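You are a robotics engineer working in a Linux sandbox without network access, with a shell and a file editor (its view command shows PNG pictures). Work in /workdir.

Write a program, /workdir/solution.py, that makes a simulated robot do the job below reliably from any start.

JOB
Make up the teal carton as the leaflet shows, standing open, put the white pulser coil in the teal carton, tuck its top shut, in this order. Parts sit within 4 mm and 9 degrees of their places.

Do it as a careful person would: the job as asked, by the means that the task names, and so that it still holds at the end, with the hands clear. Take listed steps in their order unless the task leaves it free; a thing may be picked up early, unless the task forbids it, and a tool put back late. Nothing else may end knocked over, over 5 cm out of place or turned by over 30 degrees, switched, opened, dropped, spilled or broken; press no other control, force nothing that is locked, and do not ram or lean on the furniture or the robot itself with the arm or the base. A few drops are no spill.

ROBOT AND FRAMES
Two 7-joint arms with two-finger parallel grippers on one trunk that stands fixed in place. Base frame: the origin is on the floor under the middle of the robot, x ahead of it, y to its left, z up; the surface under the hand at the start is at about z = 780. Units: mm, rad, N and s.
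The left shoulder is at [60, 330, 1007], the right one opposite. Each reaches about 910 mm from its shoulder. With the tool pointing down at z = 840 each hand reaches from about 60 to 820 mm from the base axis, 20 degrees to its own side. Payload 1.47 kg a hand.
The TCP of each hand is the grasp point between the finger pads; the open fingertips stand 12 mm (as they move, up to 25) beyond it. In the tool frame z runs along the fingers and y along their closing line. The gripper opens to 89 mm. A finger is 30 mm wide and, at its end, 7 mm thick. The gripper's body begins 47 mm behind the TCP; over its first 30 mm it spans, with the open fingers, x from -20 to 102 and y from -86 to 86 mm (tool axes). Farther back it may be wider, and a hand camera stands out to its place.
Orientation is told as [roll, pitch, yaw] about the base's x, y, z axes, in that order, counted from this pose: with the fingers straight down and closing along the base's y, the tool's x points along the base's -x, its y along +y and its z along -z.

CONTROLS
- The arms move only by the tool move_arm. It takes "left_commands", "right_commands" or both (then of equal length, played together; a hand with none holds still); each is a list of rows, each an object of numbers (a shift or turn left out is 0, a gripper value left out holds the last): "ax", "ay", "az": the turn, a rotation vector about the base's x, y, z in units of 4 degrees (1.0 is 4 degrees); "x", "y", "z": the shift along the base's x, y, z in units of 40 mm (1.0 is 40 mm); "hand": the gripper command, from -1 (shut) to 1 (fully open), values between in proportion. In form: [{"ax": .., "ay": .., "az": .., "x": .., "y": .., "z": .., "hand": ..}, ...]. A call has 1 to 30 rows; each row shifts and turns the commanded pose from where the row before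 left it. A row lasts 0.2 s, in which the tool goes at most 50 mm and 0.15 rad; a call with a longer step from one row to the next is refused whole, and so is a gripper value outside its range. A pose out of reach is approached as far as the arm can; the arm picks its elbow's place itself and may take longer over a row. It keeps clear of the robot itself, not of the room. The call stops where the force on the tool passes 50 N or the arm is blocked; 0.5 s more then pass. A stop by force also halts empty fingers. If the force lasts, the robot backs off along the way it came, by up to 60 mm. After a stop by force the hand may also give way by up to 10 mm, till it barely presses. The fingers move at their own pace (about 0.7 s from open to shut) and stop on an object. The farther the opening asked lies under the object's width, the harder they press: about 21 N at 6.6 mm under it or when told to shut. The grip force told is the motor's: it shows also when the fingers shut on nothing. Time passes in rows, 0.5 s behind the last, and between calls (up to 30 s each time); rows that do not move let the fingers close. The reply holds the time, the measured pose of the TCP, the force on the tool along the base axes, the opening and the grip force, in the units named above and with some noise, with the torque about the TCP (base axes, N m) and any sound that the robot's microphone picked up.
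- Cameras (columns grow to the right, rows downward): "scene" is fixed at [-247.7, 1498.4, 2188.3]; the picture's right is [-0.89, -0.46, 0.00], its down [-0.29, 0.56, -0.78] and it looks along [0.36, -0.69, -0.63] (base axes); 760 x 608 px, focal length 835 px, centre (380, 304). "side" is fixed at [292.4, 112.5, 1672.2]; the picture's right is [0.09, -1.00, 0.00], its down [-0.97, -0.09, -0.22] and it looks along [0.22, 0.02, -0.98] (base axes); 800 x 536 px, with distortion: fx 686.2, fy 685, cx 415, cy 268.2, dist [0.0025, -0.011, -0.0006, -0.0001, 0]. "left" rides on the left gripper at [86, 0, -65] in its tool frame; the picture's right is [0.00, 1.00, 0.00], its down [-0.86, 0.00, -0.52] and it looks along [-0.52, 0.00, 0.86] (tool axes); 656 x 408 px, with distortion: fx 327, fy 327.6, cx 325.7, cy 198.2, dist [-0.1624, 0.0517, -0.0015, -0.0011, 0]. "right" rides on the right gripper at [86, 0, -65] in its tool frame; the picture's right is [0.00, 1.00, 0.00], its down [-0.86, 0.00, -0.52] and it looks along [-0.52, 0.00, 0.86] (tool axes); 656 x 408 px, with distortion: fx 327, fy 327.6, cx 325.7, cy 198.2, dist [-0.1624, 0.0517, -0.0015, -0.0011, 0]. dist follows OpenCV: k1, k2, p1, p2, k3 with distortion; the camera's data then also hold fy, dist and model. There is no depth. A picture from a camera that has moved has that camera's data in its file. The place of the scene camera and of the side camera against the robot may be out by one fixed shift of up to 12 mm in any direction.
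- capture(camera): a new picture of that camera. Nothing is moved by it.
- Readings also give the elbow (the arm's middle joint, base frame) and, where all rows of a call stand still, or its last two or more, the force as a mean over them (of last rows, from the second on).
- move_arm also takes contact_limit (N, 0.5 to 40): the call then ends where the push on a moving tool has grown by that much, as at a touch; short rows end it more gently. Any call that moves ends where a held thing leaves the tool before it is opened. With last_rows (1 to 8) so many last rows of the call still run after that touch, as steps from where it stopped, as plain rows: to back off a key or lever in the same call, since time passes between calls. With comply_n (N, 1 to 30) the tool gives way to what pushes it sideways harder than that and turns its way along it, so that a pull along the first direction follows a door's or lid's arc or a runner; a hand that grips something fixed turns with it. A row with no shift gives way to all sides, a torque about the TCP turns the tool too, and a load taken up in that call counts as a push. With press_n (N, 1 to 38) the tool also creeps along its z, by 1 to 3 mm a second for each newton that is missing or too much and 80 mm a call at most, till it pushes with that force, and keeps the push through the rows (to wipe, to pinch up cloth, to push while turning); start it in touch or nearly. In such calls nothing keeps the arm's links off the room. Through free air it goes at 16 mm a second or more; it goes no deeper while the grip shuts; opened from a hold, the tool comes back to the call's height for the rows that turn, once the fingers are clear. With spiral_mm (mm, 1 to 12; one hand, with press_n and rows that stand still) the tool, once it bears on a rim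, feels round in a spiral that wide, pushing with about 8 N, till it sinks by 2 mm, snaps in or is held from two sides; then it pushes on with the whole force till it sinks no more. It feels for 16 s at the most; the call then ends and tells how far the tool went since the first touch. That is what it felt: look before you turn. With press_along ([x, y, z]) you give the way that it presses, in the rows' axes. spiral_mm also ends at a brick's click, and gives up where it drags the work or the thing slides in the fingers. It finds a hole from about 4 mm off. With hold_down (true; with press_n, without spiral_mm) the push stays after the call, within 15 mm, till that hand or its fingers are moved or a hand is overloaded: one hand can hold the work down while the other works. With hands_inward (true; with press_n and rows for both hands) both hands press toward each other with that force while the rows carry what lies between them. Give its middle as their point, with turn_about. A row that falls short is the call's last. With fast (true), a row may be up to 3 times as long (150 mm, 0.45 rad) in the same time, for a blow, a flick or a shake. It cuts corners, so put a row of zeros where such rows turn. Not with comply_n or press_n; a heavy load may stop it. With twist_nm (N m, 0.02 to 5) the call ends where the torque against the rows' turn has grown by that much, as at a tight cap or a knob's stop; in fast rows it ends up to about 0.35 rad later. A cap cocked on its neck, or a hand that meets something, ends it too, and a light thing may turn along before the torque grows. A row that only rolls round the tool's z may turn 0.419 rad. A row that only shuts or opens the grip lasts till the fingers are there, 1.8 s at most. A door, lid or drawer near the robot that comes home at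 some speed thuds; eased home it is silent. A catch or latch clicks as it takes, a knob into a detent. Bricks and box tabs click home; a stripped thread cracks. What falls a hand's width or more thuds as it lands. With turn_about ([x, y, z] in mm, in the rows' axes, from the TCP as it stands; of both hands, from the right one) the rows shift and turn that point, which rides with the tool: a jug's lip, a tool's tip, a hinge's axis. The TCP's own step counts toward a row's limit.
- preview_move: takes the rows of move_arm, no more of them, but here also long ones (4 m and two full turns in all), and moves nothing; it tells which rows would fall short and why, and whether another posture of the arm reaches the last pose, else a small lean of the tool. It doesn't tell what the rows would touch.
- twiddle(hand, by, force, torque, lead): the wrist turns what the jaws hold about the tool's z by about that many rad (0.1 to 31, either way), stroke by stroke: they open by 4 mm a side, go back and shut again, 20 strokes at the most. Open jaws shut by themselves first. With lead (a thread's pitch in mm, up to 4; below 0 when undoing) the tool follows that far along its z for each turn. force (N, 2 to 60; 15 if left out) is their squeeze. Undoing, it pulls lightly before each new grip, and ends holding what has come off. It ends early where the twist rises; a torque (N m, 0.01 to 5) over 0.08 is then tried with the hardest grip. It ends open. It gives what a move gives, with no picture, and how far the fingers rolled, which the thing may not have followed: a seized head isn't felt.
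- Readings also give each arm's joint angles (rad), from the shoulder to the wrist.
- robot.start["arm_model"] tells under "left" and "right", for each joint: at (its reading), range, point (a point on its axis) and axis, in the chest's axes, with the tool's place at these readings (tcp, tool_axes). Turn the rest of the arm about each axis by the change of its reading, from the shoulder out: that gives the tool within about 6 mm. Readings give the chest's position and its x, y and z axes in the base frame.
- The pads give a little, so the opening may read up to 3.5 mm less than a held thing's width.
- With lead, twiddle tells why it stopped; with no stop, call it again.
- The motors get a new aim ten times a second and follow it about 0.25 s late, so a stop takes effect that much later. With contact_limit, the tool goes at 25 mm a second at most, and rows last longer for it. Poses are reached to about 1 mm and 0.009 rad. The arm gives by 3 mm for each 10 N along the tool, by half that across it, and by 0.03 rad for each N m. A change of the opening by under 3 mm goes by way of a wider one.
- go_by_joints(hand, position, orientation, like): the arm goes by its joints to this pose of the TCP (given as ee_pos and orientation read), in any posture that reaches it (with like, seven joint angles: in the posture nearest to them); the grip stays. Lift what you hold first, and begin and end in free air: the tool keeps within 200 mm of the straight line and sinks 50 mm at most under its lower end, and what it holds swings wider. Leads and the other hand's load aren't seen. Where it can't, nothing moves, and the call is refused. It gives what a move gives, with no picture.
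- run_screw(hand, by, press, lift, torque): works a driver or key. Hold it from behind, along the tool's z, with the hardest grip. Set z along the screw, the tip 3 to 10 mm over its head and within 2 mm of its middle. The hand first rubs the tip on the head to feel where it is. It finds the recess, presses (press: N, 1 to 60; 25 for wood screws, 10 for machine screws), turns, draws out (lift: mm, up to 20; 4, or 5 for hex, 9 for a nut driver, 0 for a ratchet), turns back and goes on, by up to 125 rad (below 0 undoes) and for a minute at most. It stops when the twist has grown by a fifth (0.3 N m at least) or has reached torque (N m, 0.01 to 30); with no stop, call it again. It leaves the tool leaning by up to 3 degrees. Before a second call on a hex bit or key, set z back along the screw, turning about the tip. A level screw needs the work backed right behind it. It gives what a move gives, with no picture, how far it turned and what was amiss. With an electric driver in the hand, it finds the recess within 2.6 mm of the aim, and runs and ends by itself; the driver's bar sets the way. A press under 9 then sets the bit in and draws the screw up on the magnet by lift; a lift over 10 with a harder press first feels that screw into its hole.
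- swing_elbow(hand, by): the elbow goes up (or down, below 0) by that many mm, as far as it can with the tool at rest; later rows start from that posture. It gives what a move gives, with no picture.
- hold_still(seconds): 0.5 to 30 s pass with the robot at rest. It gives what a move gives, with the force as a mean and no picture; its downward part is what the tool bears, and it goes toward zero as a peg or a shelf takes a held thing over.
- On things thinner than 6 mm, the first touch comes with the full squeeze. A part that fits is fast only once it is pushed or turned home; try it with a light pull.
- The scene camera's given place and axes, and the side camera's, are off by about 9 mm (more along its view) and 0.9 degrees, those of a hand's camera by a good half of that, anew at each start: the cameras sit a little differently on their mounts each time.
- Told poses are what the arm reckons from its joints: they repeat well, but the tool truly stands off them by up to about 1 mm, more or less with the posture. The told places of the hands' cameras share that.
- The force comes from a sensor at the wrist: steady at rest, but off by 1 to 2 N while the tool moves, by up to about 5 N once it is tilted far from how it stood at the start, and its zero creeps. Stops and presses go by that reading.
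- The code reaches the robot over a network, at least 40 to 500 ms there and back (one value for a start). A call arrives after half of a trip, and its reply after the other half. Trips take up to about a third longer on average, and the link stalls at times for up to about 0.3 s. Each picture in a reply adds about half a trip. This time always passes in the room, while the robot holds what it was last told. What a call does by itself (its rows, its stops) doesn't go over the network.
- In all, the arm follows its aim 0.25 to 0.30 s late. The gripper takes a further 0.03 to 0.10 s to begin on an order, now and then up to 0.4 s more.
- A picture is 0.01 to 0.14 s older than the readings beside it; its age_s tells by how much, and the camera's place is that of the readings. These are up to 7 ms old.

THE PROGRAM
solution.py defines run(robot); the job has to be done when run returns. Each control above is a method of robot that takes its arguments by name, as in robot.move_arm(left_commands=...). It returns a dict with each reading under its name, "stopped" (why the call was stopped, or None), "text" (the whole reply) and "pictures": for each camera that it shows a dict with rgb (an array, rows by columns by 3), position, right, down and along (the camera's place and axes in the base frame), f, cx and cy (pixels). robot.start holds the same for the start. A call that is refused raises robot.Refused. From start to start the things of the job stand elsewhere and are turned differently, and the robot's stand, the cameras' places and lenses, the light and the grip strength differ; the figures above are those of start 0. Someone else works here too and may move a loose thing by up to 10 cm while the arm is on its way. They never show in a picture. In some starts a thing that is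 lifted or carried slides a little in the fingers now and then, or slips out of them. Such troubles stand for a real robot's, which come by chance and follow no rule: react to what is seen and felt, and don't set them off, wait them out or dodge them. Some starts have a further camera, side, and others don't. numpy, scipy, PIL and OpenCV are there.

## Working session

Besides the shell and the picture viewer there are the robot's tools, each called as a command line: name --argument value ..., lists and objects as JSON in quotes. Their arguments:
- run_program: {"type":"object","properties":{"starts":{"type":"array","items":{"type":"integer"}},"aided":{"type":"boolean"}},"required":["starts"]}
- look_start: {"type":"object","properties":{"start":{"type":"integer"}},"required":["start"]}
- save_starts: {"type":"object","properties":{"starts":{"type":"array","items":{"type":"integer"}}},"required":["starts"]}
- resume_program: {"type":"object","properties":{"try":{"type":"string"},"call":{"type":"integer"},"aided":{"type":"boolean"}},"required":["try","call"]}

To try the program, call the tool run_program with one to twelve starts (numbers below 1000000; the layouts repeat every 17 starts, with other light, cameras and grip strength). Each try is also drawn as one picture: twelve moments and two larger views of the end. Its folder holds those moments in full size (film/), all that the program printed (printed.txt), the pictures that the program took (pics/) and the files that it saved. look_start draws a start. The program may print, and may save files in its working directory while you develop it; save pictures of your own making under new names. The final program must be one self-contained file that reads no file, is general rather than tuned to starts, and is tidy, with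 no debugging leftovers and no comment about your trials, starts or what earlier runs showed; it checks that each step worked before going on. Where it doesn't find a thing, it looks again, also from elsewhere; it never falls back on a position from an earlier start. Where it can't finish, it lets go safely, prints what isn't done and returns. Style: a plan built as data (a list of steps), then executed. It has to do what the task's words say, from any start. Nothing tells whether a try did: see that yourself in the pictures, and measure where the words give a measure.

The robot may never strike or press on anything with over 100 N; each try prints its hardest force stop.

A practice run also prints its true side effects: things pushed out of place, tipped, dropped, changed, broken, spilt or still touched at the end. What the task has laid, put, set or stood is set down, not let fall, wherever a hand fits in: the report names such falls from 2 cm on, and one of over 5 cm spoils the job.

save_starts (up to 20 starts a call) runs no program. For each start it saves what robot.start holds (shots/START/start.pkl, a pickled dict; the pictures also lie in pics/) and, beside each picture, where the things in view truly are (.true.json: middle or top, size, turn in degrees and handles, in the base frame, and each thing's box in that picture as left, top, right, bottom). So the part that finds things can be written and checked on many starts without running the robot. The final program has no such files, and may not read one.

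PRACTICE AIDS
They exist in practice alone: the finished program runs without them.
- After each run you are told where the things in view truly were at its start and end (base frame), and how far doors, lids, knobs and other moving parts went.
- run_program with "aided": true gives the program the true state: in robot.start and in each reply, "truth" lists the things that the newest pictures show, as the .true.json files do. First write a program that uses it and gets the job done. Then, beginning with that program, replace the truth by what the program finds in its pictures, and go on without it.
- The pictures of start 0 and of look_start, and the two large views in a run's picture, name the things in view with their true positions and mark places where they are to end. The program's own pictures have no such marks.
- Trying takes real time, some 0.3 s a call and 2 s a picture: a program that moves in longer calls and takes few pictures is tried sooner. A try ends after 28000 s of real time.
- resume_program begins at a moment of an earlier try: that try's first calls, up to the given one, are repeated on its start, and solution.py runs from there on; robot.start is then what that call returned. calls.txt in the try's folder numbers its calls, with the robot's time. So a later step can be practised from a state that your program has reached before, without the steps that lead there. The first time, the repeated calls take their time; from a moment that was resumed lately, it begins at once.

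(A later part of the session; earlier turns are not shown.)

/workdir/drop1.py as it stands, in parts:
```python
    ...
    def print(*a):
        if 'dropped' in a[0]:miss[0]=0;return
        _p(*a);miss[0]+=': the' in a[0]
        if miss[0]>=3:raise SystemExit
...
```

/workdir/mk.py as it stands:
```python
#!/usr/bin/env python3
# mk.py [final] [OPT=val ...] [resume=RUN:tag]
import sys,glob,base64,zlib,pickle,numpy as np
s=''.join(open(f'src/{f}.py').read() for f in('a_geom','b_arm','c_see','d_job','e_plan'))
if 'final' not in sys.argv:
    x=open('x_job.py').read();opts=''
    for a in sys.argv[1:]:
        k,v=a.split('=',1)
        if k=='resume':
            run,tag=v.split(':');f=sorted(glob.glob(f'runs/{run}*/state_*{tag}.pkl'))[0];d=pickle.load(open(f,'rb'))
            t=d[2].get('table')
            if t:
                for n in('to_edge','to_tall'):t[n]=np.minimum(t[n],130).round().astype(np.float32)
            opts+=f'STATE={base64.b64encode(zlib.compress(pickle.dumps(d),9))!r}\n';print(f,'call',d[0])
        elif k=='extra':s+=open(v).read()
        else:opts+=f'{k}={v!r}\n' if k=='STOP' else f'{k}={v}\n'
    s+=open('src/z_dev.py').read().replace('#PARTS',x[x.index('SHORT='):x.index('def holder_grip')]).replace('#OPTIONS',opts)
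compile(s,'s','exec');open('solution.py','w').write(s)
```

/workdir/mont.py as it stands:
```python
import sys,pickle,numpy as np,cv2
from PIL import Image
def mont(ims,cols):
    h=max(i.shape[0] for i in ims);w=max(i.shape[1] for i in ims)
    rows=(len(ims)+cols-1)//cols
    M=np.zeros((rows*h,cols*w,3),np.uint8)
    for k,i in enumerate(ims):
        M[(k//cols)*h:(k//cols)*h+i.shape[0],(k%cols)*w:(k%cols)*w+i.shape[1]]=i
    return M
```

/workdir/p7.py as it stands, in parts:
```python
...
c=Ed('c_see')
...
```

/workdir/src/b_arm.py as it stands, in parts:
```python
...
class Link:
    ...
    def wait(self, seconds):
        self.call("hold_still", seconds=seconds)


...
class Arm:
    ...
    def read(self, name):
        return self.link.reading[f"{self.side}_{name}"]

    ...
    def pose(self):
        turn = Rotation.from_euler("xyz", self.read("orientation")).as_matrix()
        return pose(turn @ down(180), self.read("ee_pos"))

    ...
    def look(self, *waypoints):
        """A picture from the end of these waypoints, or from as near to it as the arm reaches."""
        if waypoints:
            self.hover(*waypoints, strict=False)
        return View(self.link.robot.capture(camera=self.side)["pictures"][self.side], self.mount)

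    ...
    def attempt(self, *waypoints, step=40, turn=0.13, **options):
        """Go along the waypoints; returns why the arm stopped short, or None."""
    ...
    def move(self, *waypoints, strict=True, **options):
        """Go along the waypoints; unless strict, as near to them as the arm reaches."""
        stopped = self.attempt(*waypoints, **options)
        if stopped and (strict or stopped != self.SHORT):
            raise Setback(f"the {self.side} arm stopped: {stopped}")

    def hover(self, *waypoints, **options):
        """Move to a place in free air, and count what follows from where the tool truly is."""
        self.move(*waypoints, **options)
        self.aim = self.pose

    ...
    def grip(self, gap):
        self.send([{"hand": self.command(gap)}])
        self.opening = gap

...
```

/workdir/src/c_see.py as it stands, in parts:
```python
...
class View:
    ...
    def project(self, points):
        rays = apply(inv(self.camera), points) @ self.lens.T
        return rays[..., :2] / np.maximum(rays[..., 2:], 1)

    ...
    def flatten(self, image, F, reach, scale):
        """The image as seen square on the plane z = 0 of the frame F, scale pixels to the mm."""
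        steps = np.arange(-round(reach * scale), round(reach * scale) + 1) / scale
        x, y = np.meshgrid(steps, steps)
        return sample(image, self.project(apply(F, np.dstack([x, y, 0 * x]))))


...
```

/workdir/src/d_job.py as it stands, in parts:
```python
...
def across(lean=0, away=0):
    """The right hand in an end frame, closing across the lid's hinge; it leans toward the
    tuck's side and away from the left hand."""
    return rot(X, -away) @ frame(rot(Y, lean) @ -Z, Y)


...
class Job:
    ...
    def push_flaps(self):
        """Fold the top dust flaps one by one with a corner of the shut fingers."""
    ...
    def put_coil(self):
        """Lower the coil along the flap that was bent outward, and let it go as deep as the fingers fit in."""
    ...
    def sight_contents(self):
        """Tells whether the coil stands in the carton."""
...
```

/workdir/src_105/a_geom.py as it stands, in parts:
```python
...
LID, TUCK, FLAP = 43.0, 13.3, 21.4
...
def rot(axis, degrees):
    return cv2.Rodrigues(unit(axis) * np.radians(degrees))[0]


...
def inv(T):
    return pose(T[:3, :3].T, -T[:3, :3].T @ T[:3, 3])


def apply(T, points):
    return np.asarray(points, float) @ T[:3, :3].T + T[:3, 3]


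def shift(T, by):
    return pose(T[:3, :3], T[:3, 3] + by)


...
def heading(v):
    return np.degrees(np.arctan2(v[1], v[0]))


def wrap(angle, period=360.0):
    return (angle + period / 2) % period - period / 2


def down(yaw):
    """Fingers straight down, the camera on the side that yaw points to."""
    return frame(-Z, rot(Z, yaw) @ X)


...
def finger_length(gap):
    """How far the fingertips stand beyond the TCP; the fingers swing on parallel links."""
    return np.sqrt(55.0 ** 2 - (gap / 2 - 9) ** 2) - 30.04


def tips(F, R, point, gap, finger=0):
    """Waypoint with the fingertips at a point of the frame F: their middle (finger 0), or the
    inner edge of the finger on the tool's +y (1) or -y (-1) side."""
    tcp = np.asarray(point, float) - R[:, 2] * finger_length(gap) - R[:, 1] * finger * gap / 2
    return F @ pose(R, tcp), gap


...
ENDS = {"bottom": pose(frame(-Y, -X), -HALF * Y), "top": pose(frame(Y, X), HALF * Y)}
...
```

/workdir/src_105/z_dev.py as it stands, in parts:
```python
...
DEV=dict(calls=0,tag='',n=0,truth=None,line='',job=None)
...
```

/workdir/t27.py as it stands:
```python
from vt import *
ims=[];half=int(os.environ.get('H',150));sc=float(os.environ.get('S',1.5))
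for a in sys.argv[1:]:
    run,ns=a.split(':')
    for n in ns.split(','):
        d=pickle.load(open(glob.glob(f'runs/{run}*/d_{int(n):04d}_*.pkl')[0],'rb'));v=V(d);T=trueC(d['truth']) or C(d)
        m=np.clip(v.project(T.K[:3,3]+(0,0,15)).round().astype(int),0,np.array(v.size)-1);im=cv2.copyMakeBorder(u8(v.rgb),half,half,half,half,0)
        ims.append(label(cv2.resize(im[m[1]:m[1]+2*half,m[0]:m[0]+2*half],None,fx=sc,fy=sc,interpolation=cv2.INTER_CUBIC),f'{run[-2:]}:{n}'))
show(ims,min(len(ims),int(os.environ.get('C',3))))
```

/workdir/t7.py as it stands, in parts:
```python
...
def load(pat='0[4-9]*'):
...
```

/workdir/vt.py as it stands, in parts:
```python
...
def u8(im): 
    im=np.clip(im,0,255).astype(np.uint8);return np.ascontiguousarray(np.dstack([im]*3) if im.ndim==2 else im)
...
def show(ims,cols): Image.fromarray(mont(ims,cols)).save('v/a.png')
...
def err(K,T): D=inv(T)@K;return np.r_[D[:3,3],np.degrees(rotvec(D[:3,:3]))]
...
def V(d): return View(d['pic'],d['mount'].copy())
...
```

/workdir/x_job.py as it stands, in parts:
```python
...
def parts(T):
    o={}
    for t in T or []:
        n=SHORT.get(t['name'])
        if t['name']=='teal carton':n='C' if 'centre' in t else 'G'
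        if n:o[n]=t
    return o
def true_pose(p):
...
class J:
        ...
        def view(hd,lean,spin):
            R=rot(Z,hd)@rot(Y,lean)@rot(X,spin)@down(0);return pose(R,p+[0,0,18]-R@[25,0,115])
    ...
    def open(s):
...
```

View /workdir/v/a.png

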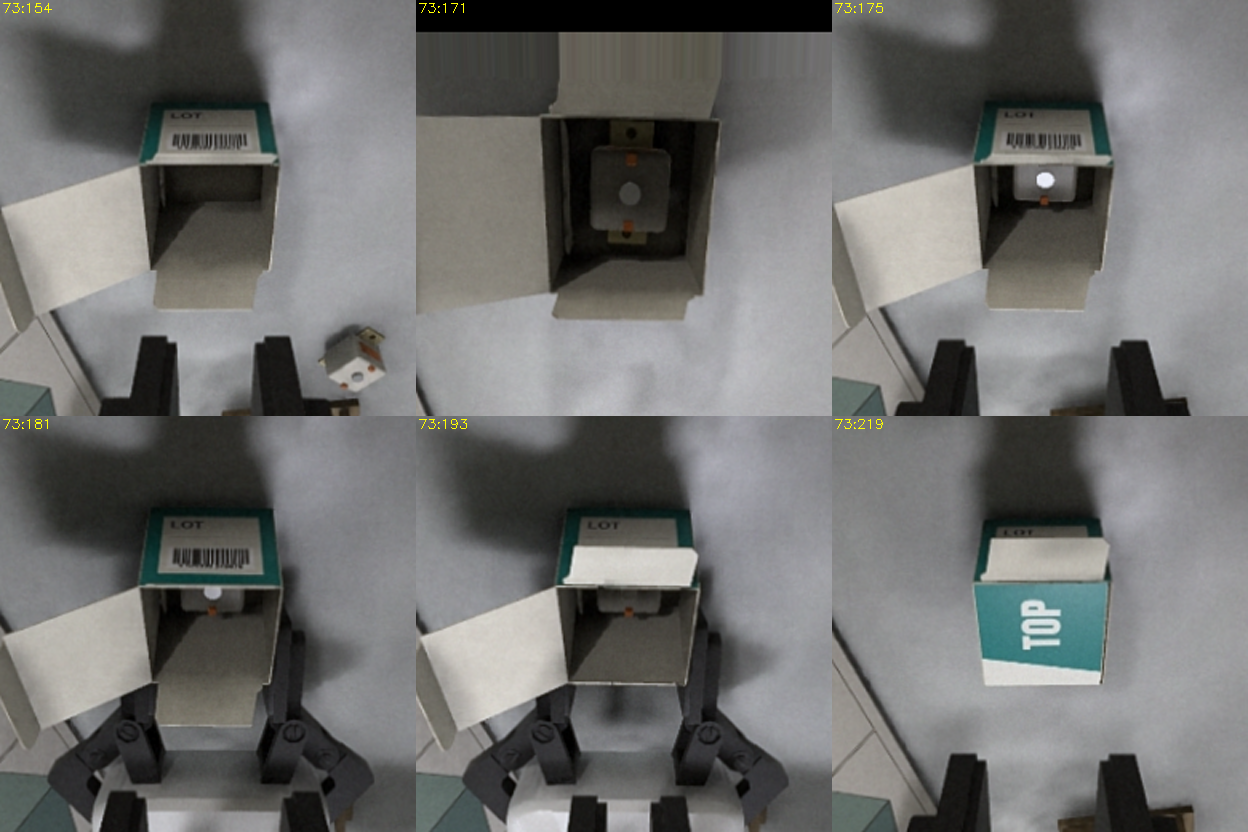

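```bash
cd /workdir && cat > t54.py <<'EOF'
# t54.py RUN : top D2 before push_flaps, true frame error, fingertip corner in the true end frame
from vt import *
for r in sorted(sum((glob.glob(f'runs/{a}*') for a in sys.argv[1:]),[])):
    st=sorted(glob.glob(r+'/state_*push_flaps.pkl'))
    if not st or not os.path.exists(r+'/log.pkl'):continue
    c0,_,S,_=pickle.load(open(st[0],'rb'))
    fs=[f for f in sorted(glob.glob(r+'/d_*.pkl')) if int(f.split('d_')[-1][:4])<=c0]
    last={}
    for f in fs[-2:]:last.update(parts(pickle.load(open(f,'rb'))['truth']))
    K=true_pose(last)
    if K is None:continue
    E=K@ENDS['top'];a=last['TD2']['now']
    piv=apply(inv(E),last['TD2']['pivot'])
    tip=piv+FLAP*np.array([0,np.sin(np.radians(-a)),np.cos(np.radians(a))])
    L=[x for x in pickle.load(open(r+'/log.pkl','rb')) if x[0]==c0+1][0][4]
    T=pose(Rotation.from_euler('xyz',L['right_orientation']).as_matrix()@down(180),L['right_ee_pos'])
    P=apply(inv(E)@T,[(-15,0,finger_length(8.7)),(15,0,finger_length(8.7))])
    nx=[f for f in sorted(glob.glob(r+'/d_*.pkl')) if int(f.split('d_')[-1][:4])>c0][:2];l2={}
    for f in nx:l2.update(parts(pickle.load(open(f,'rb'))['truth']))
    print(r[5:],f'D2 {a:.0f} tip',tip[1:],'Eerr',err(S['E'],E)[:3],'corner',P[P[:,1].argmin()],'after',[round(l2[k]['now']) if k in l2 else None for k in('TD1','TD2')])
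EOF
python3 t54.py 075 09 10
```

```text
075_start27 D2 -34 tip [34.4 17.2] Eerr [ 1.2  0.5 -0.3] corner [ 3.2 39.4 43.2] after [51, 89]
075_start28 D2 -35 tip [34.1 17. ] Eerr [ 1.  0. -1.] corner [ 3.4 37.9 42.8] after [55, 90]
075_start30 D2 -41 tip [36.  15.6] Eerr [-0.4  0.8 -0.9] corner [ 0.9 39.2 44.3] after [53, 100]
075_start31 D2 -36 tip [34.7 16.7] Eerr [0.4 0.9 0.8] corner [ 2.9 38.9 45. ] after [50, 89]
075_start32 D2 -39 tip [35.2 16.3] Eerr [-1.2  0.4 -0.5] corner [ 0.4 39.2 45.7] after [56, 100]
075_start33 D2 -38 tip [34.8 16.4] Eerr [0.6 0.8 0.2] corner [ 1.9 40.5 44.8] after [52, 95]
075_start35 D2 -39 tip [35.5 16.2] Eerr [0.6 1.7 1.4] corner [ 3.3 41.2 44.8] after [51, 88]
075_start38 D2 -36 tip [34.3 16.7] Eerr [ 0.6 -0.   0.3] corner [ 1.9 38.6 45.4] after [54, 100]
095_start53 D2 -36 tip [34.6 16.9] Eerr [-0.1  0.9 -0.1] corner [ 1.6 39.9 44.3] after [54, 82]
095_start54 D2 -36 tip [34.2 16.8] Eerr [ 0.1 -0.1 -1.4] corner [ 1.4 38.  43.7] after [56, 88]
095_start55 D2 -38 tip [35.2 16.4] Eerr [-0.6  0.9  0.1] corner [ 0.6 39.6 44.6] after [53, 83]
095_start56 D2 -36 tip [35.  16.8] Eerr [ 0.5 -1.  -1.7] corner [ 2.4 37.4 43.3] after [56, 87]
095_start57 D2 -34 tip [34.2 17.2] Eerr [-0.2  0.4 -0.4] corner [ 1.1 38.5 44.8] after [56, 85]
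096_start52 D2 -36 tip [34.6 16.7] Eerr [-0.1  0.6 -0.6] corner [ 1.9 39.2 43.6] after [56, 85]
106_start66 D2 -36 tip [34.3 16.8] Eerr [ 0.2  1.4 -0.4] corner [ 2.6 39.  43.9] after [53, 84]
106_start67 D2 -34 tip [34.2 17.1] Eerr [-0.1  0.2 -0. ] corner [ 2.7 38.6 43.7] after [53, 82]
106_start68 D2 -40 tip [36.  15.9] Eerr [-0.6  0.7  0. ] corner [ 1.4 39.6 43.8] after [52, 79]
106_start69 D2 -36 tip [34.5 16.8] Eerr [ 0.4  0.3 -0.1] corner [ 2.8 38.5 45.2] after [55, 83]
106_start70 D2 -38 tip [35.  16.5] Eerr [-0.3  0.9 -0.6] corner [ 2.  39.3 44.2] after [56, 86]
106_start71 D2 -39 tip [35.3 16.1] Eerr [0.2 0.4 0.3] corner [ 1.3 39.8 45.1] after [54, 86]
106_start72 D2 -40 tip [35.5 16.6] Eerr [-0.1  0.1 -0.5] corner [ 2.2 39.1 43.5] after [56, 85]
106_start73 D2 -37 tip [34.5 16.7] Eerr [0.6 1.6 1.8] corner [ 3.2 40.6 45.3] after [47, -66]
```

```bash
cd /workdir && cat > t55.py <<'EOF'
# t55.py RUN... : coil at release and after landing, in the true end frame; carton's own motion
from vt import *
def P(L):return pose(Rotation.from_euler('xyz',L['right_orientation']).as_matrix()@down(180),L['right_ee_pos'])
for r in sorted(sum((glob.glob(f'runs/{a}*') for a in sys.argv[1:]),[])):
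    fs=sorted(glob.glob(r+'/d_*put_coil.pkl'))
    if len(fs)<2 or not os.path.exists(r+'/log.pkl'):continue
    a,b=(pickle.load(open(f,'rb')) for f in fs[-2:]);pa,pb=parts(a['truth']),parts(b['truth'])
    Ka,Kb=true_pose(pa),true_pose(pb)
    if Ka is None or Kb is None or 'coil' not in pa or 'coil' not in pb:continue
    n=int(fs[-1].split('d_')[-1][:4]);log={x[0]:x[4] for x in pickle.load(open(r+'/log.pkl','rb'))}
    Ea,Eb=Ka@ENDS['top'],Kb@ENDS['top'];T=P(log[n-4])
    inhand=apply(inv(a['right']),pa['coil']['centre']);at=apply(inv(Ea)@T,inhand)
    y0=wrap(pa['coil']['yaw']-heading(a['right'][:3,0])+heading(T[:3,0])-heading(Ea[:3,0]),90)
    end=apply(inv(Eb),pb['coil']['centre'])
    print(r[5:8],r[-2:],'rel',at,'%3.0f'%y0,'tilt',err(T,Ea@pose(across()))[3:5].round(),'end',end[:2],'%3.0f'%wrap(pb['coil']['yaw']-heading(Eb[:3,0]),90),'carton',err(Eb,Ea)[[0,1,5]],'F%.1f'%log[n-4]['right_grip_force'],'gap',log[n-3]['right_finger_gap'],[round(pa[k]['now']) for k in('BD2','BT') if k in pa])
EOF
python3 t55.py 075 09 10; python3 - <<'EOF'
from vt import *
d=pickle.load(open('runs/106_start69/d_0165_put_coil.pkl','rb'));print(parts(d['truth'])['coil'])
d=pickle.load(open('runs/106_start73/d_0161_pick_coil.pkl','rb'));print(parts(d['truth'])['coil'])
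ims=[]
for f in('106_start73/d_0161_pick_coil','106_start73/d_0159_pick_coil','106_start73/d_0165_put_coil','106_start69/d_0165_put_coil'):
    d=pickle.load(open(f'runs/{f}.pkl','rb'));v=V(d);m=v.project(np.array(parts(d['truth'])['coil']['centre'])).round().astype(int);h=100
    im=cv2.copyMakeBorder(u8(v.rgb*1.4),h,h,h,h,0);ims.append(cv2.resize(im[m[1]:m[1]+2*h,m[0]:m[0]+2*h],None,fx=2.5,fy=2.5,interpolation=cv2.INTER_CUBIC))
show(ims,2)
EOF
```

```text
075 27 rel [ 0.8  1.5 -1.8]  -1 tilt [-0. -0.] end [-1.6  0.1]  -5 carton [-0.4 -0.4 -1.3] F25.9 gap 28.0 [91, 103]
075 28 rel [ 1.2  1.5 -4. ]   1 tilt [-0. -0.] end [-0.6  1.2]  -0 carton [ 0.7 -0.1  1. ] F26.1 gap 28.0 [98, 103]
075 30 rel [-0.8  2.5 -2.4]  -0 tilt [ 0. -0.] end [-3.8  1.4]  -6 carton [-0.5  0.1 -0.5] F26.0 gap 27.9 [100, 101]
075 31 rel [ 0.2  2.7 -2.1]   0 tilt [-0. -0.] end [-0.4  1.8]  -4 carton [-0.1 -0.1 -0.6] F26.4 gap 28.1 [92, 102]
075 32 rel [ 0.1  0.7 -2.9]   0 tilt [-0. -0.] end [-1.2  1.1]  -0 carton [0.3 0.2 0.4] F19.8 gap 28.2 [100, 104]
075 33 rel [ 1.   1.1 -2.6]   0 tilt [-0. -0.] end [-0.4  1.3]   0 carton [ 1.2  0.1 -0. ] F22.7 gap 27.9 [94, 101]
075 35 rel [ 0.7  3.7 -2. ]   1 tilt [-0. -0.] end [0.6 1.4]   3 carton [0.6 0.1 0.7] F19.8 gap 28.1 [100, 104]
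075 38 rel [-0.4  0.3 -3.1]  -1 tilt [ 0. -0.] end [-0.7  0.8]   0 carton [-0.5 -0.3 -1.2] F21.7 gap 27.9 [90, 102]
095 53 rel [-0.5  0.8 -2.6]   2 tilt [0. 0.] end [-0.9 -0.3]  -6 carton [ 0.  -0.   0.5] F26.1 gap 28.0 [91, 102]
095 54 rel [ 0.   0.2 -3.1]  -1 tilt [-0.  0.] end [0.1 1. ]   1 carton [ 0.1 -0.  -0.5] F20.3 gap 28.1 [94, 101]
095 55 rel [-0.3  0.7 -2.4]   1 tilt [-0. -0.] end [-1.7 -0.2]   3 carton [0.3 0.2 0.7] F26.8 gap 28.1 [93, 100]
095 56 rel [-0.   2.4 -3.1]  -1 tilt [-0.  0.] end [-1.4  2.3]   0 carton [ 0.4  0.6 -0.8] F26.5 gap 27.9 [93, 102]
095 57 rel [ 0.6  1.6 -2.9]  -0 tilt [-0. -0.] end [-1.  2.]   3 carton [-0.7  0.3  0. ] F24.6 gap 28.0 [91, 101]
096 52 rel [-1.6  1.  -2.5]  -3 tilt [ 0. -0.] end [-0.2  1. ]   3 carton [-1.  -0.1 -2.8] F24.4 gap 27.9 [90, 99]
106 66 rel [ 0.9  0.3 -2.8]  -1 tilt [0. 0.] end [0.6 0.3]  -3 carton [ 1.1  0.6 -1.8] F23.0 gap 27.9 [95, 101]
106 67 rel [ 1.4  0.9 -3.4]   0 tilt [-0. -1.] end [0.1 0.5]   2 carton [ 0.5 -0.1  0.8] F24.3 gap 27.9 [91, 99]
106 68 rel [ 1.7  1.  -0.9]   2 tilt [ 0. -0.] end [0.2 1.9]   2 carton [ 1.8 -0.4  3. ] F25.7 gap 27.9 [95, 102]
106 69 rel [-0.5  2.9 -1.6]  -0 tilt [0. 0.] end [ 6.8 -1.3]  13 carton [-0.2  0.3 -0.8] F21.4 gap 28.0 [91, 103]
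106 70 rel [ 1.2  0.3 -1.3]   0 tilt [ 0. -0.] end [-3.2  0.4]  -1 carton [ 0.7 -0.1  0.2] F24.8 gap 27.9 [91, 100]
106 71 rel [ 1.   0.1 -2.7]  -3 tilt [-0. -0.] end [-0.4  0.6]   7 carton [ 1.  -0.2 -2.6] F25.1 gap 27.9 [91, 99]
106 72 rel [-0.7 -0.6 -1.2]   1 tilt [ 0. -1.] end [ 0.  -1.1]   1 carton [-0.1 -0.5  0.7] F26.9 gap 27.9 [91, 100]
106 73 rel [ 0.3  1.9 -3.4]  -0 tilt [ 0. -0.] end [1.2 2.2]  -1 carton [ 0.7  0.1 -0.7] F26.2 gap 28.1 [95, 105]
{'name': 'white pulser coil', 'centre': [496.0, -169.0, 792.0], 'size': [38.0, 24.0, 20.0], 'yaw': 125.0, 'tilt': 0, 'foot_top_z': [782.0, 802.0]}
{'name': 'white pulser coil', 'centre': [491.0, 32.0, 790.0], 'size': [38.0, 24.0, 20.0], 'yaw': 44.0, 'tilt': 0, 'foot_top_z': [780.0, 800.0]}
```

View /workdir/v/a.png

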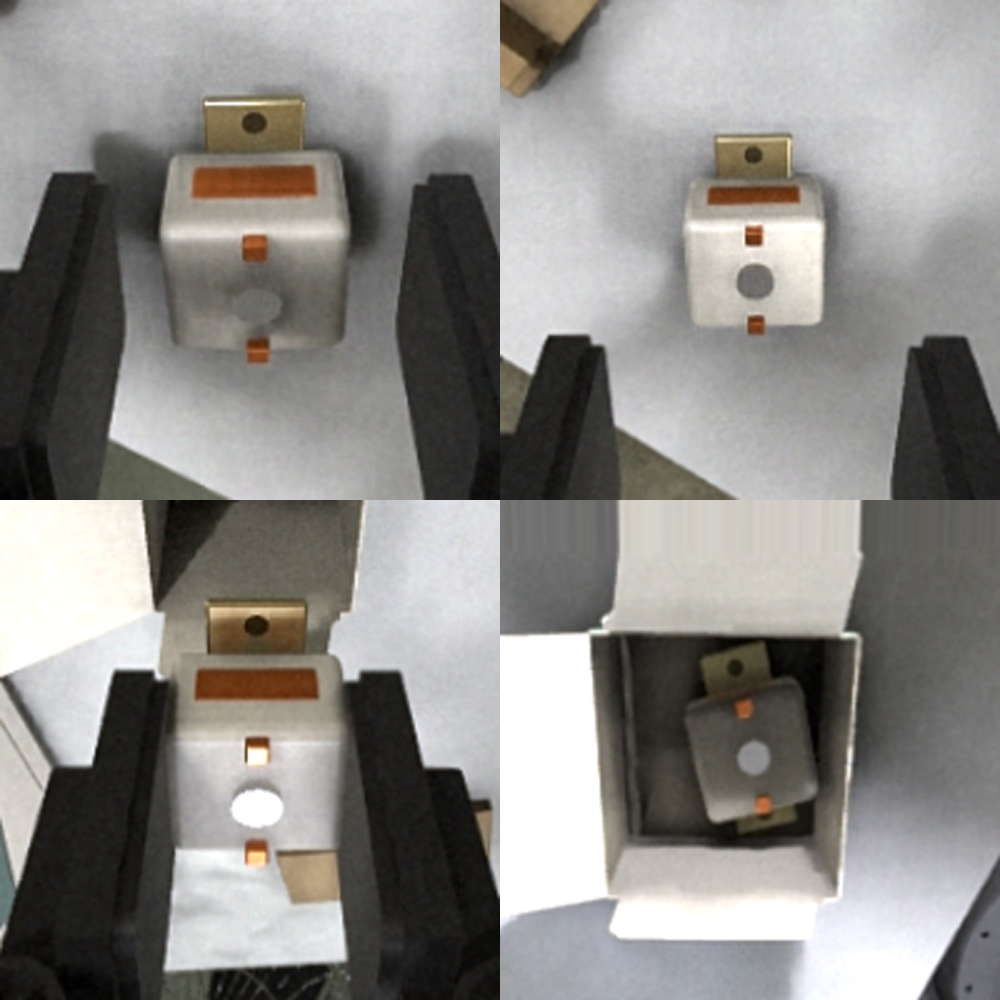

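```bash
cd /workdir && cat probe7.py | head -30; cat > probe9.py <<'EOF'

def hook():
    def state(job,tag):
        job.right.look();p=parts(DEV['truth']);K=true_pose(p);r=job.right
        if K is None or 'coil' not in p:print(tag,'unseen',list(p));return
        E=K@ENDS['top'];c=p['coil']
        print(tag,'coil',apply(inv(E),c['centre']),wrap(c['yaw']-heading(E[:3,0]),90).round(),c['tilt'],'carton',err(E,job.carton.K@ENDS['top'])[[0,1,2,5]],'tips',apply(inv(E)@r.pose,(0,0,finger_length(r.gap))),'gap',r.gap,np.array(r.read('contact_force')))
    def steady(job):
        arm=job.right;E=job.carton.K@ENDS['top'];state(job,'start')
        off=inv(E)@job.coil;x,yaw=off[0,3],wrap(heading(off[:3,1]),180);print(x,yaw)
        def at(x,yaw,z,gap=0):return tips(E,rot(Z,yaw)@across(),(x,0,z),gap)
        x=np.clip(x,-5,5)
        arm.hover(at(x,0,50));arm.move(at(x,0,-15),step=8,contact_limit=3);state(job,'in')
        print(arm.attempt(at(x,0,-30),step=1,contact_limit=1.5));job.link.wait(.5);state(job,'touch')
        z=apply(inv(E)@arm.pose,(0,0,finger_length(0)))[2]
        arm.attempt(at(x-off[0,3],-yaw*.7,z),step=1.5,turn=.03);state(job,'dragged')
        arm.hover(shift(arm.aim,60*Z),step=8);job.sight_contents();state(job,'end')
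        raise SystemExit
    Job.steady=steady
EOF
./mk.py resume=106_start69:steady extra=probe9.py
```

```text
def hook():
    i=[s.name for s in PLAN].index("square the carton")
    def stop(job):raise SystemExit
    PLAN[i]=PLAN[i]._replace(action=stop)
runs/106_start69/state_0165_steady.pkl call 165
```

resume_program --try "106_start69" --call 165 --aided true

```text
start 69: the program ran to its end; ended at 324 s after 49 calls; force stops 0; side effects: none; picture: runs/107_start69/film.png
truly, at the start (base frame, mm): white pulser coil middle [534.0, -44.0, 790.0], turned 138.0 degrees; teal carton top [547.0, 56.0, 819.0], turned -180.0 degrees; top tuck middle [503.0, 149.0, 802.0], turned to 0.0 degrees (shut 90.0, open 0.0); top lid middle [503.0, 121.0, 802.0], turned to 0.0 degrees (shut 90.0, open 0.0); carton panel middle [503.0, 76.0, 802.0], turned to 6.0 degrees (shut 0.0, open 90.0); side panel middle [503.0, 76.0, 799.0], turned to 6.0 degrees (shut 0.0, open 90.0); top far-side dust flap middle [546.0, 109.0, 800.0], turned to 0.0 degrees (shut 90.0, open 0.0); bottom label-side dust flap middle [502.0, 44.0, 799.0], turned to -0.0 degrees (shut 90.0, open 0.0); carton panel middle [547.0, 77.0, 800.0], turned to 6.0 degrees (shut 0.0, open 90.0); blank rest middle [528.0, 77.0, 789.0], turned -90.0 degrees; bottom far-side dust flap middle [549.0, 44.0, 799.0], turned to 0.0 degrees (shut 90.0, open 0.0); bottom lid middle [547.0, 32.0, 796.0], turned to -0.0 degrees (shut 90.0, open 0.0); bottom tuck middle [548.0, 5.0, 796.0], turned to -0.0 degrees (shut 90.0, open 0.0); back box flap middle [565.0, -344.0, 915.0], turned to -18.0 degrees (shut 90.0, open -18.0); left box flap middle [456.0, -430.0, 912.0], turned to -18.0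 degrees (shut 90.0, open -18.0); sealed carton middle [495.0, -383.0, 850.0], turned 0.0 degrees
truly, at the end (base frame, mm): teal carton middle [481.0, -176.0, 803.0], turned -70.0 degrees; white pulser coil middle [496.0, -169.0, 792.0], turned 124.0 degrees; teal carton top [502.0, -169.0, 783.0], turned -70.0 degrees; top far-side dust flap middle [499.0, -157.0, 825.0], turned to 89.3 degrees (shut 90.0, open 0.0); carton panel middle [494.0, -147.0, 803.0], turned to 91.0 degrees (shut 0.0, open 90.0); top lid middle [502.0, -168.0, 826.0], turned to 90.0 degrees (shut 90.0, open 0.0); top label-side dust flap middle [504.0, -179.0, 824.0], turned to 94.6 degrees (shut 90.0, open 0.0); top tuck middle [483.0, -175.0, 819.0], turned to 98.7 degrees (shut 90.0, open 0.0); blank rest middle [528.0, 76.0, 789.0], turned -90.0 degrees; carton panel middle [523.0, -160.0, 803.0], turned to 91.0 degrees (shut 0.0, open 90.0); bottom far-side dust flap middle [497.0, -158.0, 781.0], turned to 89.4 degrees (shut 90.0, open 0.0); side panel middle [510.0, -189.0, 803.0], turned to 91.0 degrees (shut 0.0, open 90.0); back box flap middle [565.0, -344.0, 915.0], turned to -18.0 degrees (shut 90.0, open -18.0); bottom tuck middle [521.0, -162.0, 787.0], turned to 103.1 degrees (shut 90.0, open 0.0); bottom lid middle [502.0, -169.0, 780.0], turned to 90.0 degrees (shut 90.0, open 0.0); bottom label-side dust flap middle [507.0, -178.0, 781.0], turned to 89.3 degrees (shut 90.0, open 0.0)
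truly, parts that move: top tuck turns from 90 (shut) to 0 (open) degrees: 0 at the start, 0 to 98.7 on the way, 98.7 at the end; top lid turns from 90 (shut) to 0 (open) degrees: 0 at the start, -88.1 to 90 on the way, 90 at the end; carton panel turns from 0 (shut) to 90 (open) degrees: 6 at the start, 6 to 6 on the way, 6 at the end; side panel turns from 0 (shut) to 90 (open) degrees: 6 at the start, 6 to 131.7 on the way, 91 at the end; top far-side dust flap turns from 90 (shut) to 0 (open) degrees: 0 at the start, 0 to 94.4 on the way, 89.3 at the end; bottom label-side dust flap turns from 90 (shut) to 0 (open) degrees: -0 at the start, -0 to 90.9 on the way, 89.3 at the end; carton panel turns from 0 (shut) to 90 (open) degrees: 6 at the start, 6 to 6 on the way, 6 at the end; bottom far-side dust flap turns from 90 (shut) to 0 (open) degrees: 0 at the start, 0 to 89.4 on the way, 89.4 at the end
184 tuckt: lid-72(-57) [59/58/85/82 86(86) 88(86) 100(99) 59.1/98.6] lid90(90) > 90.0/98.7/89.3/94.6
207 finish: lid90(90)
The coil is in the carton, and the carton is shut.
calls 214 t 324
```

```bash
cd /workdir && sed -i 's/    Job.steady=steady/    i=[s.name for s in PLAN].index("steady the carton");PLAN[i]=PLAN[i]._replace(action=steady)/' probe9.py && ./mk.py resume=106_start69:steady extra=probe9.py
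```

```text
runs/106_start69/state_0165_steady.pkl call 165
```

resume_program --try "106_start69" --call 165 --aided true

```text
start 69: the program ran to its end; ended at 272 s after 13 calls; force stops 0; side effects: none; picture: runs/108_start69/film.png
truly, at the start (base frame, mm): white pulser coil middle [534.0, -44.0, 790.0], turned 138.0 degrees; teal carton top [547.0, 56.0, 819.0], turned -180.0 degrees; top tuck middle [503.0, 149.0, 802.0], turned to 0.0 degrees (shut 90.0, open 0.0); top lid middle [503.0, 121.0, 802.0], turned to 0.0 degrees (shut 90.0, open 0.0); carton panel middle [503.0, 76.0, 802.0], turned to 6.0 degrees (shut 0.0, open 90.0); side panel middle [503.0, 76.0, 799.0], turned to 6.0 degrees (shut 0.0, open 90.0); top far-side dust flap middle [546.0, 109.0, 800.0], turned to 0.0 degrees (shut 90.0, open 0.0); bottom label-side dust flap middle [502.0, 44.0, 799.0], turned to -0.0 degrees (shut 90.0, open 0.0); carton panel middle [547.0, 77.0, 800.0], turned to 6.0 degrees (shut 0.0, open 90.0); blank rest middle [528.0, 77.0, 789.0], turned -90.0 degrees; bottom far-side dust flap middle [549.0, 44.0, 799.0], turned to 0.0 degrees (shut 90.0, open 0.0); bottom lid middle [547.0, 32.0, 796.0], turned to -0.0 degrees (shut 90.0, open 0.0); bottom tuck middle [548.0, 5.0, 796.0], turned to -0.0 degrees (shut 90.0, open 0.0); back box flap middle [565.0, -344.0, 915.0], turned to -18.0 degrees (shut 90.0, open -18.0); left box flap middle [456.0, -430.0, 912.0], turned to -18.0 degrees (shut 90.0, open -18.0); sealed carton middle [495.0, -383.0, 850.0], turned 0.0 degrees
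truly, at the end (base frame, mm): teal carton middle [482.0, -176.0, 803.0], turned -68.0 degrees; white pulser coil middle [498.0, -168.0, 792.0], turned 123.0 degrees; teal carton top [503.0, -167.0, 783.0], turned -68.0 degrees; top far-side dust flap middle [496.0, -146.0, 836.0], turned to 0.0 degrees (shut 90.0, open 0.0); top tuck middle [557.0, -146.0, 855.0], turned to 57.8 degrees (shut 90.0, open 0.0); top lid middle [541.0, -153.0, 837.0], turned to -57.7 degrees (shut 90.0, open 0.0); carton panel middle [495.0, -147.0, 803.0], turned to 89.7 degrees (shut 0.0, open 90.0); top label-side dust flap middle [512.0, -195.0, 833.0], turned to -36.1 degrees (shut 90.0, open 0.0); carton panel middle [524.0, -159.0, 803.0], turned to 89.7 degrees (shut 0.0, open 90.0); side panel middle [511.0, -188.0, 803.0], turned to 89.7 degrees (shut 0.0, open 90.0); bottom tuck middle [521.0, -160.0, 787.0], turned to 103.1 degrees (shut 90.0, open 0.0); bottom far-side dust flap middle [498.0, -158.0, 781.0], turned to 89.4 degrees (shut 90.0, open 0.0); bottom lid middle [503.0, -167.0, 780.0], turned to 90.0 degrees (shut 90.0, open 0.0); bottom label-side dust flap middle [508.0, -177.0, 781.0], turned to 89.3 degrees (shut 90.0, open 0.0); blank rest middle [528.0, 76.0, 789.0], turned -90.0 degrees; back box flap middle [565.0, -344.0, 915.0], turned to -18.0 degrees (shut 90.0, open -18.0)
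truly, parts that move: top tuck turns from 90 (shut) to 0 (open) degrees: 0 at the start, 0 to 57.8 on the way, 57.8 at the end; top lid turns from 90 (shut) to 0 (open) degrees: 0 at the start, -58.5 to 0 on the way, -57.7 at the end; carton panel turns from 0 (shut) to 90 (open) degrees: 6 at the start, 6 to 6 on the way, 6 at the end; side panel turns from 0 (shut) to 90 (open) degrees: 6 at the start, 6 to 89.7 on the way, 89.7 at the end; top far-side dust flap turns from 90 (shut) to 0 (open) degrees: 0 at the start, 0 to 0 on the way, 0 at the end; bottom label-side dust flap turns from 90 (shut) to 0 (open) degrees: -0 at the start, -0 to 89.3 on the way, 89.3 at the end; carton panel turns from 0 (shut) to 90 (open) degrees: 6 at the start, 6 to 6 on the way, 6 at the end; bottom far-side dust flap turns from 90 (shut) to 0 (open) degrees: 0 at the start, 0 to 89.4 on the way, 89.4 at the end
start coil [  6.8  -1.3 -33.5] 13.0 0 carton [ 0.1 -0.7 -0.5  0.2] tips [ -0.1 -57.2  61.7] gap 28.0 [-0.6 -0.2  0.3]
7.618349279096208 14.520464320164422
in coil [  6.9  -1.2 -33.5] 13.0 0 carton [ 0.  -0.8 -0.5  0.1] tips [  5.4   1.  -15.5] gap 0.0 [-0.3 -0.1  0.6]
stopped in row 13 (right hand): the force on the tool changed by as much as was asked; the commanded pose now lies on the row's line, as far along as the tool got
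touch coil [  5.9  -0.9 -33.5] 13.0 0 carton [ 0.1 -0.8 -0.5  0.2] tips [  4.7   0.9 -23.3] gap 0.0 [-0.6 -0.2  1.1]
dragged coil [  4.7  -1.4 -33.5] 11.0 0 carton [ 0.1 -0.8 -0.5  0. ] tips [ -3.    0.2 -23. ] gap 0.0 [-0.4 -0.2  0.2]
end coil [  4.7  -1.3 -33.5] 12.0 0 carton [ 0.  -0.8 -0.5  0. ] tips [  0.2 -56.7  62.8] gap 0.0 [-0.1 -0.5 -0.1]
165 steady: <stopped in row 13 (right hand): the force on the tool change>
calls 178 t 272
```

```bash
cd /workdir && python3 - <<'EOF'
s=open('probe9.py').read()
a=s.index("        off=inv(E)@job.coil");b=s.index("        raise SystemExit")
s=s[:a]+'''        def at(x,yaw,z,gap=0,y=0):return tips(E,rot(Z,yaw)@across(),(x,y,z),gap)
        off=inv(E)@job.coil;x,yaw=off[0,3],wrap(heading(off[:3,1]),180);print(x,yaw)
        x=np.clip(x,-5,5)
        arm.hover(at(x,0,50));arm.move(at(x,0,-19),step=8,contact_limit=3)
        print(arm.attempt(at(x,0,-30),step=1,contact_limit=2));state(job,'touch')
        z=apply(inv(E)@arm.pose,(0,0,finger_length(0)))[2]
        print(arm.attempt(at(x,0,z),at(x,0,z),at(x,0,z),at(x-off[0,3],-yaw,z),step=1.5,turn=.03,press_n=3));state(job,'dragged')
        arm.hover(shift(arm.pose,60*Z),step=8);job.sight_contents();state(job,'end')
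        off=inv(E)@job.coil;x,yaw=off[0,3],wrap(heading(off[:3,1]),180);print(x,yaw)
        x=np.clip(x,-2,2)
        arm.hover(at(x,0,50,11));arm.move(at(x,0,-19,11),step=8,contact_limit=3)
        print(arm.attempt(at(x,0,-30,11),step=1,contact_limit=2));state(job,'touch2')
        arm.grip(0);state(job,'shut')
        arm.attempt(shift(arm.pose,4*Z),step=1);state(job,'lifted')
        arm.attempt(shift(arm.pose,10*Z),step=2);state(job,'lifted')
        arm.attempt(shift(arm.pose,-14*Z),step=2,contact_limit=2);arm.grip(9)
        arm.hover(shift(arm.pose,60*Z),step=8);job.sight_contents();state(job,'end')
'''+s[b:]
open('probe9.py','w').write(s)
EOF
./mk.py resume=106_start69:steady extra=probe9.py
```

```text
runs/106_start69/state_0165_steady.pkl call 165
```

resume_program --try "106_start69" --call 165 --aided true

```text
start 69: the program ran to its end; ended at 294 s after 28 calls; force stops 0; side effects: none; picture: runs/109_start69/film.png
truly, at the start (base frame, mm): white pulser coil middle [534.0, -44.0, 790.0], turned 138.0 degrees; teal carton top [547.0, 56.0, 819.0], turned -180.0 degrees; top tuck middle [503.0, 149.0, 802.0], turned to 0.0 degrees (shut 90.0, open 0.0); top lid middle [503.0, 121.0, 802.0], turned to 0.0 degrees (shut 90.0, open 0.0); carton panel middle [503.0, 76.0, 802.0], turned to 6.0 degrees (shut 0.0, open 90.0); side panel middle [503.0, 76.0, 799.0], turned to 6.0 degrees (shut 0.0, open 90.0); top far-side dust flap middle [546.0, 109.0, 800.0], turned to 0.0 degrees (shut 90.0, open 0.0); bottom label-side dust flap middle [502.0, 44.0, 799.0], turned to -0.0 degrees (shut 90.0, open 0.0); carton panel middle [547.0, 77.0, 800.0], turned to 6.0 degrees (shut 0.0, open 90.0); blank rest middle [528.0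, 77.0, 789.0], turned -90.0 degrees; bottom far-side dust flap middle [549.0, 44.0, 799.0], turned to 0.0 degrees (shut 90.0, open 0.0); bottom lid middle [547.0, 32.0, 796.0], turned to -0.0 degrees (shut 90.0, open 0.0); bottom tuck middle [548.0, 5.0, 796.0], turned to -0.0 degrees (shut 90.0, open 0.0); back box flap middle [565.0, -344.0, 915.0], turned to -18.0 degrees (shut 90.0, open -18.0); left box flap middle [456.0, -430.0, 912.0], turned to -18.0 degrees (shut 90.0, open -18.0); sealed carton middle [495.0, -383.0, 850.0], turned 0.0 degrees
truly, at the end (base frame, mm): teal carton middle [483.0, -176.0, 803.0], turned -68.0 degrees; white pulser coil middle [504.0, -165.0, 792.0], turned 110.0 degrees; teal carton top [504.0, -167.0, 783.0], turned -68.0 degrees; top far-side dust flap middle [497.0, -146.0, 836.0], turned to 0.0 degrees (shut 90.0, open 0.0); top tuck middle [558.0, -146.0, 856.0], turned to 57.8 degrees (shut 90.0, open 0.0); top lid middle [542.0, -153.0, 837.0], turned to -57.0 degrees (shut 90.0, open 0.0); carton panel middle [496.0, -147.0, 803.0], turned to 89.0 degrees (shut 0.0, open 90.0); top label-side dust flap middle [514.0, -195.0, 833.0], turned to -36.1 degrees (shut 90.0, open 0.0); carton panel middle [525.0, -159.0, 803.0], turned to 89.0 degrees (shut 0.0, open 90.0); side panel middle [513.0, -188.0, 803.0], turned to 89.0 degrees (shut 0.0, open 90.0); bottom tuck middle [523.0, -160.0, 787.0], turned to 103.1 degrees (shut 90.0, open 0.0); bottom far-side dust flap middle [499.0, -158.0, 781.0], turned to 89.4 degrees (shut 90.0, open 0.0); bottom lid middle [504.0, -167.0, 780.0], turned to 90.0 degrees (shut 90.0, open 0.0); bottom label-side dust flap middle [510.0, -177.0, 781.0], turned to 89.3 degrees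 (shut 90.0, open 0.0); blank rest middle [528.0, 76.0, 789.0], turned -90.0 degrees; back box flap middle [565.0, -344.0, 915.0], turned to -18.0 degrees (shut 90.0, open -18.0)
truly, parts that move: top tuck turns from 90 (shut) to 0 (open) degrees: 0 at the start, 0 to 57.8 on the way, 57.8 at the end; top lid turns from 90 (shut) to 0 (open) degrees: 0 at the start, -58.5 to 0 on the way, -57 at the end; carton panel turns from 0 (shut) to 90 (open) degrees: 6 at the start, 6 to 6 on the way, 6 at the end; side panel turns from 0 (shut) to 90 (open) degrees: 6 at the start, 6 to 89.5 on the way, 89 at the end; top far-side dust flap turns from 90 (shut) to 0 (open) degrees: 0 at the start, 0 to 0 on the way, 0 at the end; bottom label-side dust flap turns from 90 (shut) to 0 (open) degrees: -0 at the start, -0 to 89.3 on the way, 89.3 at the end; carton panel turns from 0 (shut) to 90 (open) degrees: 6 at the start, 6 to 6 on the way, 6 at the end; bottom far-side dust flap turns from 90 (shut) to 0 (open) degrees: 0 at the start, 0 to 89.4 on the way, 89.4 at the end
start coil [  6.8  -1.3 -33.5] 13.0 0 carton [ 0.1 -0.7 -0.5  0.2] tips [ -0.1 -57.2  61.7] gap 28.0 [-0.6 -0.2  0.3]
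7.618349279096208 14.520464320164422
stopped in row 8 (right hand): the force on the tool changed by as much as was asked; the commanded pose now lies on the row's line, as far along as the tool got
touch coil [  6.9  -1.2 -33.5] 13.0 0 carton [ 0.1 -0.8 -0.5  0.3] tips [  4.5   1.1 -23.4] gap 0.0 [-0.5 -0.2  1. ]
None
dragged coil [  0.   -2.8 -33.2] 1.0 1 carton [-0.2 -0.8 -0.8  0. ] tips [ -1.7  -0.  -23.2] gap 0.0 [-1.1 -0.1  1.4]
end coil [  0.   -2.7 -33.5] 1.0 0 carton [-0.1 -0.8 -0.5  0.1] tips [  0.7 -57.3  61.8] gap 0.0 [-0.3  0.   0. ]
-0.17203839289544476 -0.47951381941669524
stopped in row 10 (right hand): the force on the tool changed by as much as was asked; the commanded pose now lies on the row's line, as far along as the tool got
touch2 coil [  0.   -2.8 -33.5] 1.0 0 carton [-0.2 -0.7 -0.5  0.1] tips [  0.4   1.  -25.1] gap 10.8 [-0.4 -0.3  1.1]
shut coil [ -0.9  -2.4 -32.5] -1.0 0 carton [-0.2 -0.7 -1.5  0. ] tips [  0.2   0.8 -22.6] gap 0.0 [-0.2  0.   2.5]
lifted coil [ -0.9  -2.4 -33.5] -1.0 0 carton [-0.2 -0.7 -0.5  0. ] tips [ -0.5   0.9 -19. ] gap 0.0 [-0.7  0.   0.1]
lifted coil [ -0.9  -2.3 -33.5] -1.0 0 carton [-0.1 -0.8 -0.5  0. ] tips [-1.3  0.8 -8.7] gap 0.0 [-0.4  0.   0. ]
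end coil [ -0.5  -2.5 -33.5] -2.0 0 carton [-1.5 -0.2 -0.5  0.7] tips [  0.6 -57.2  60.8] gap 8.0 [-0.5 -0.2  0.2]
165 steady: <stopped in row 8 (right hand): the force on the tool changed> <stopped in row 10 (right hand): the force on the tool change>
calls 193 t 293
```

```bash
cd /workdir
H=105 S=1.45 C=4 python3 t27.py 106_start73:63,65,80,82,179,181,191,193 106_start69:173,175,185,187
```

```text
(no output)
```

View /workdir/v/a.png

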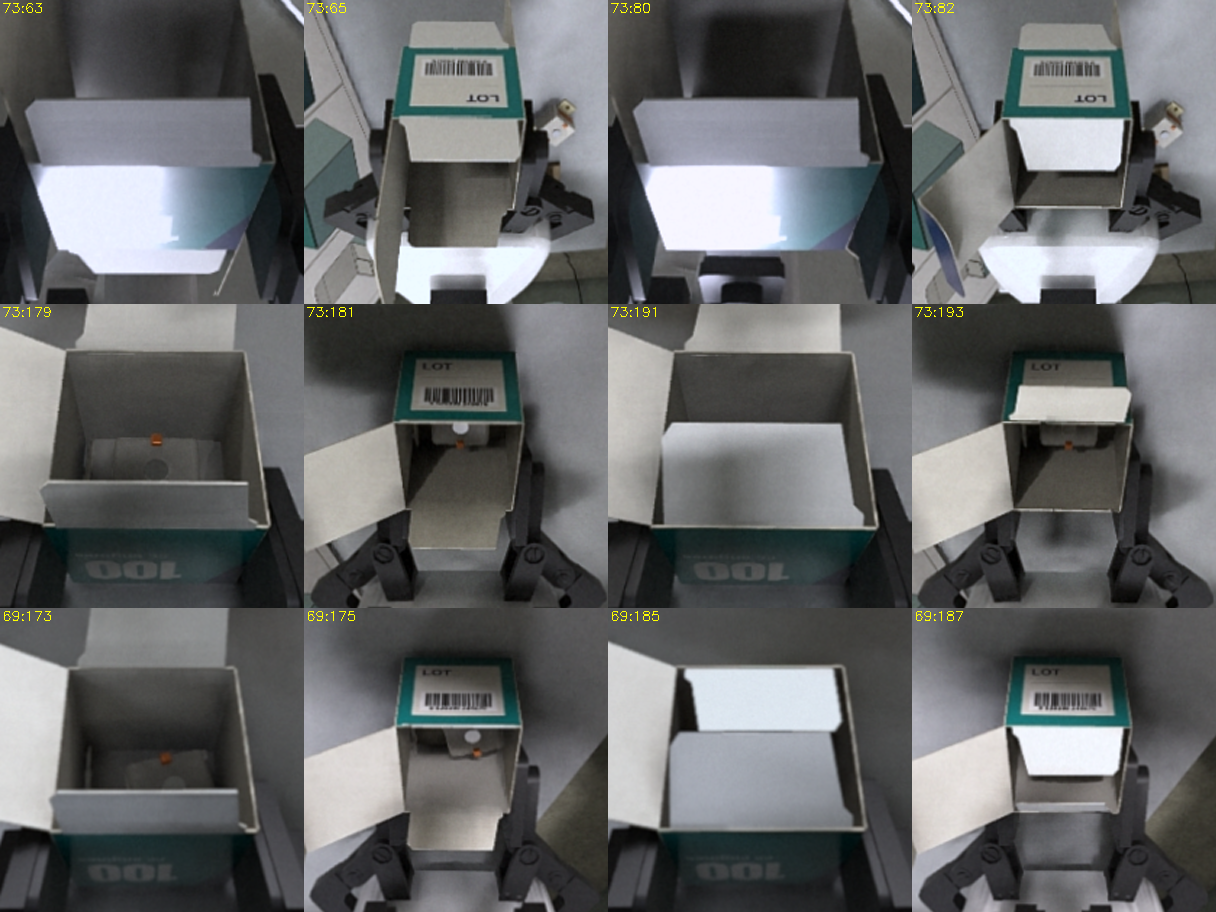

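```bash
cd /workdir && cat > t56.py <<'EOF'
from vt import *
def copper(view,F,reach,scale):
    rgb = cv2.GaussianBlur(view.flatten(view.rgb * view.valid[..., None], F, reach, scale), (0, 0), 0.9 * scale)
    return (rgb @ np.float32([1, -0.7, -0.3]) / (rgb.max(2) + 25))
out={}
for r in sorted(sum((glob.glob(f'runs/{a}*') for a in ('06','07','09','10')),[])):
    st=sorted(glob.glob(r+'/state_*push_flaps.pkl'))
    if not st:continue
    c0,_,S,_=pickle.load(open(st[0],'rb'));fs=sorted(glob.glob(r+'/d_*.pkl'));n=lambda f:int(f.split('d_')[-1][:4])
    pre=[f for f in fs if n(f)<=c0][-2:];post=[f for f in fs if n(f)>c0][:2]
    for tag,ff in(('open',pre),('folded',post)):
        for f in ff:
            d=pickle.load(open(f,'rb'));p=parts(d['truth'])
            a=p.get('TD1' if d['side']=='left' else 'TD2',{}).get('now')
            out.setdefault((d['side'],tag),[]).append((round(float(copper(V(d),S['E']@pose(p=(0,0,-24)),15,3).max()),2),r[5:8]+':'+r[-2:],a and round(a)))
for k,v in out.items():v.sort();print(k,len(v),v[:4],v[len(v)//2][0],v[-4:])
EOF
python3 t56.py
```

```text
Traceback (most recent call last):
  File "/workdir/t56.py", line 10, in <module>
    pre=[f for f in fs if n(f)<=c0][-2:];post=[f for f in fs if n(f)>c0][:2]
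                          ~^^^
  File "/workdir/t56.py", line 9, in <lambda>
    c0,_,S,_=pickle.load(open(st[0],'rb'));fs=sorted(glob.glob(r+'/d_*.pkl'));n=lambda f:int(f.split('d_')[-1][:4])
                                                                                         ~~~^^^^^^^^^^^^^^^^^^^^^^^
ValueError: invalid literal for int() with base 10: 'cart'
```

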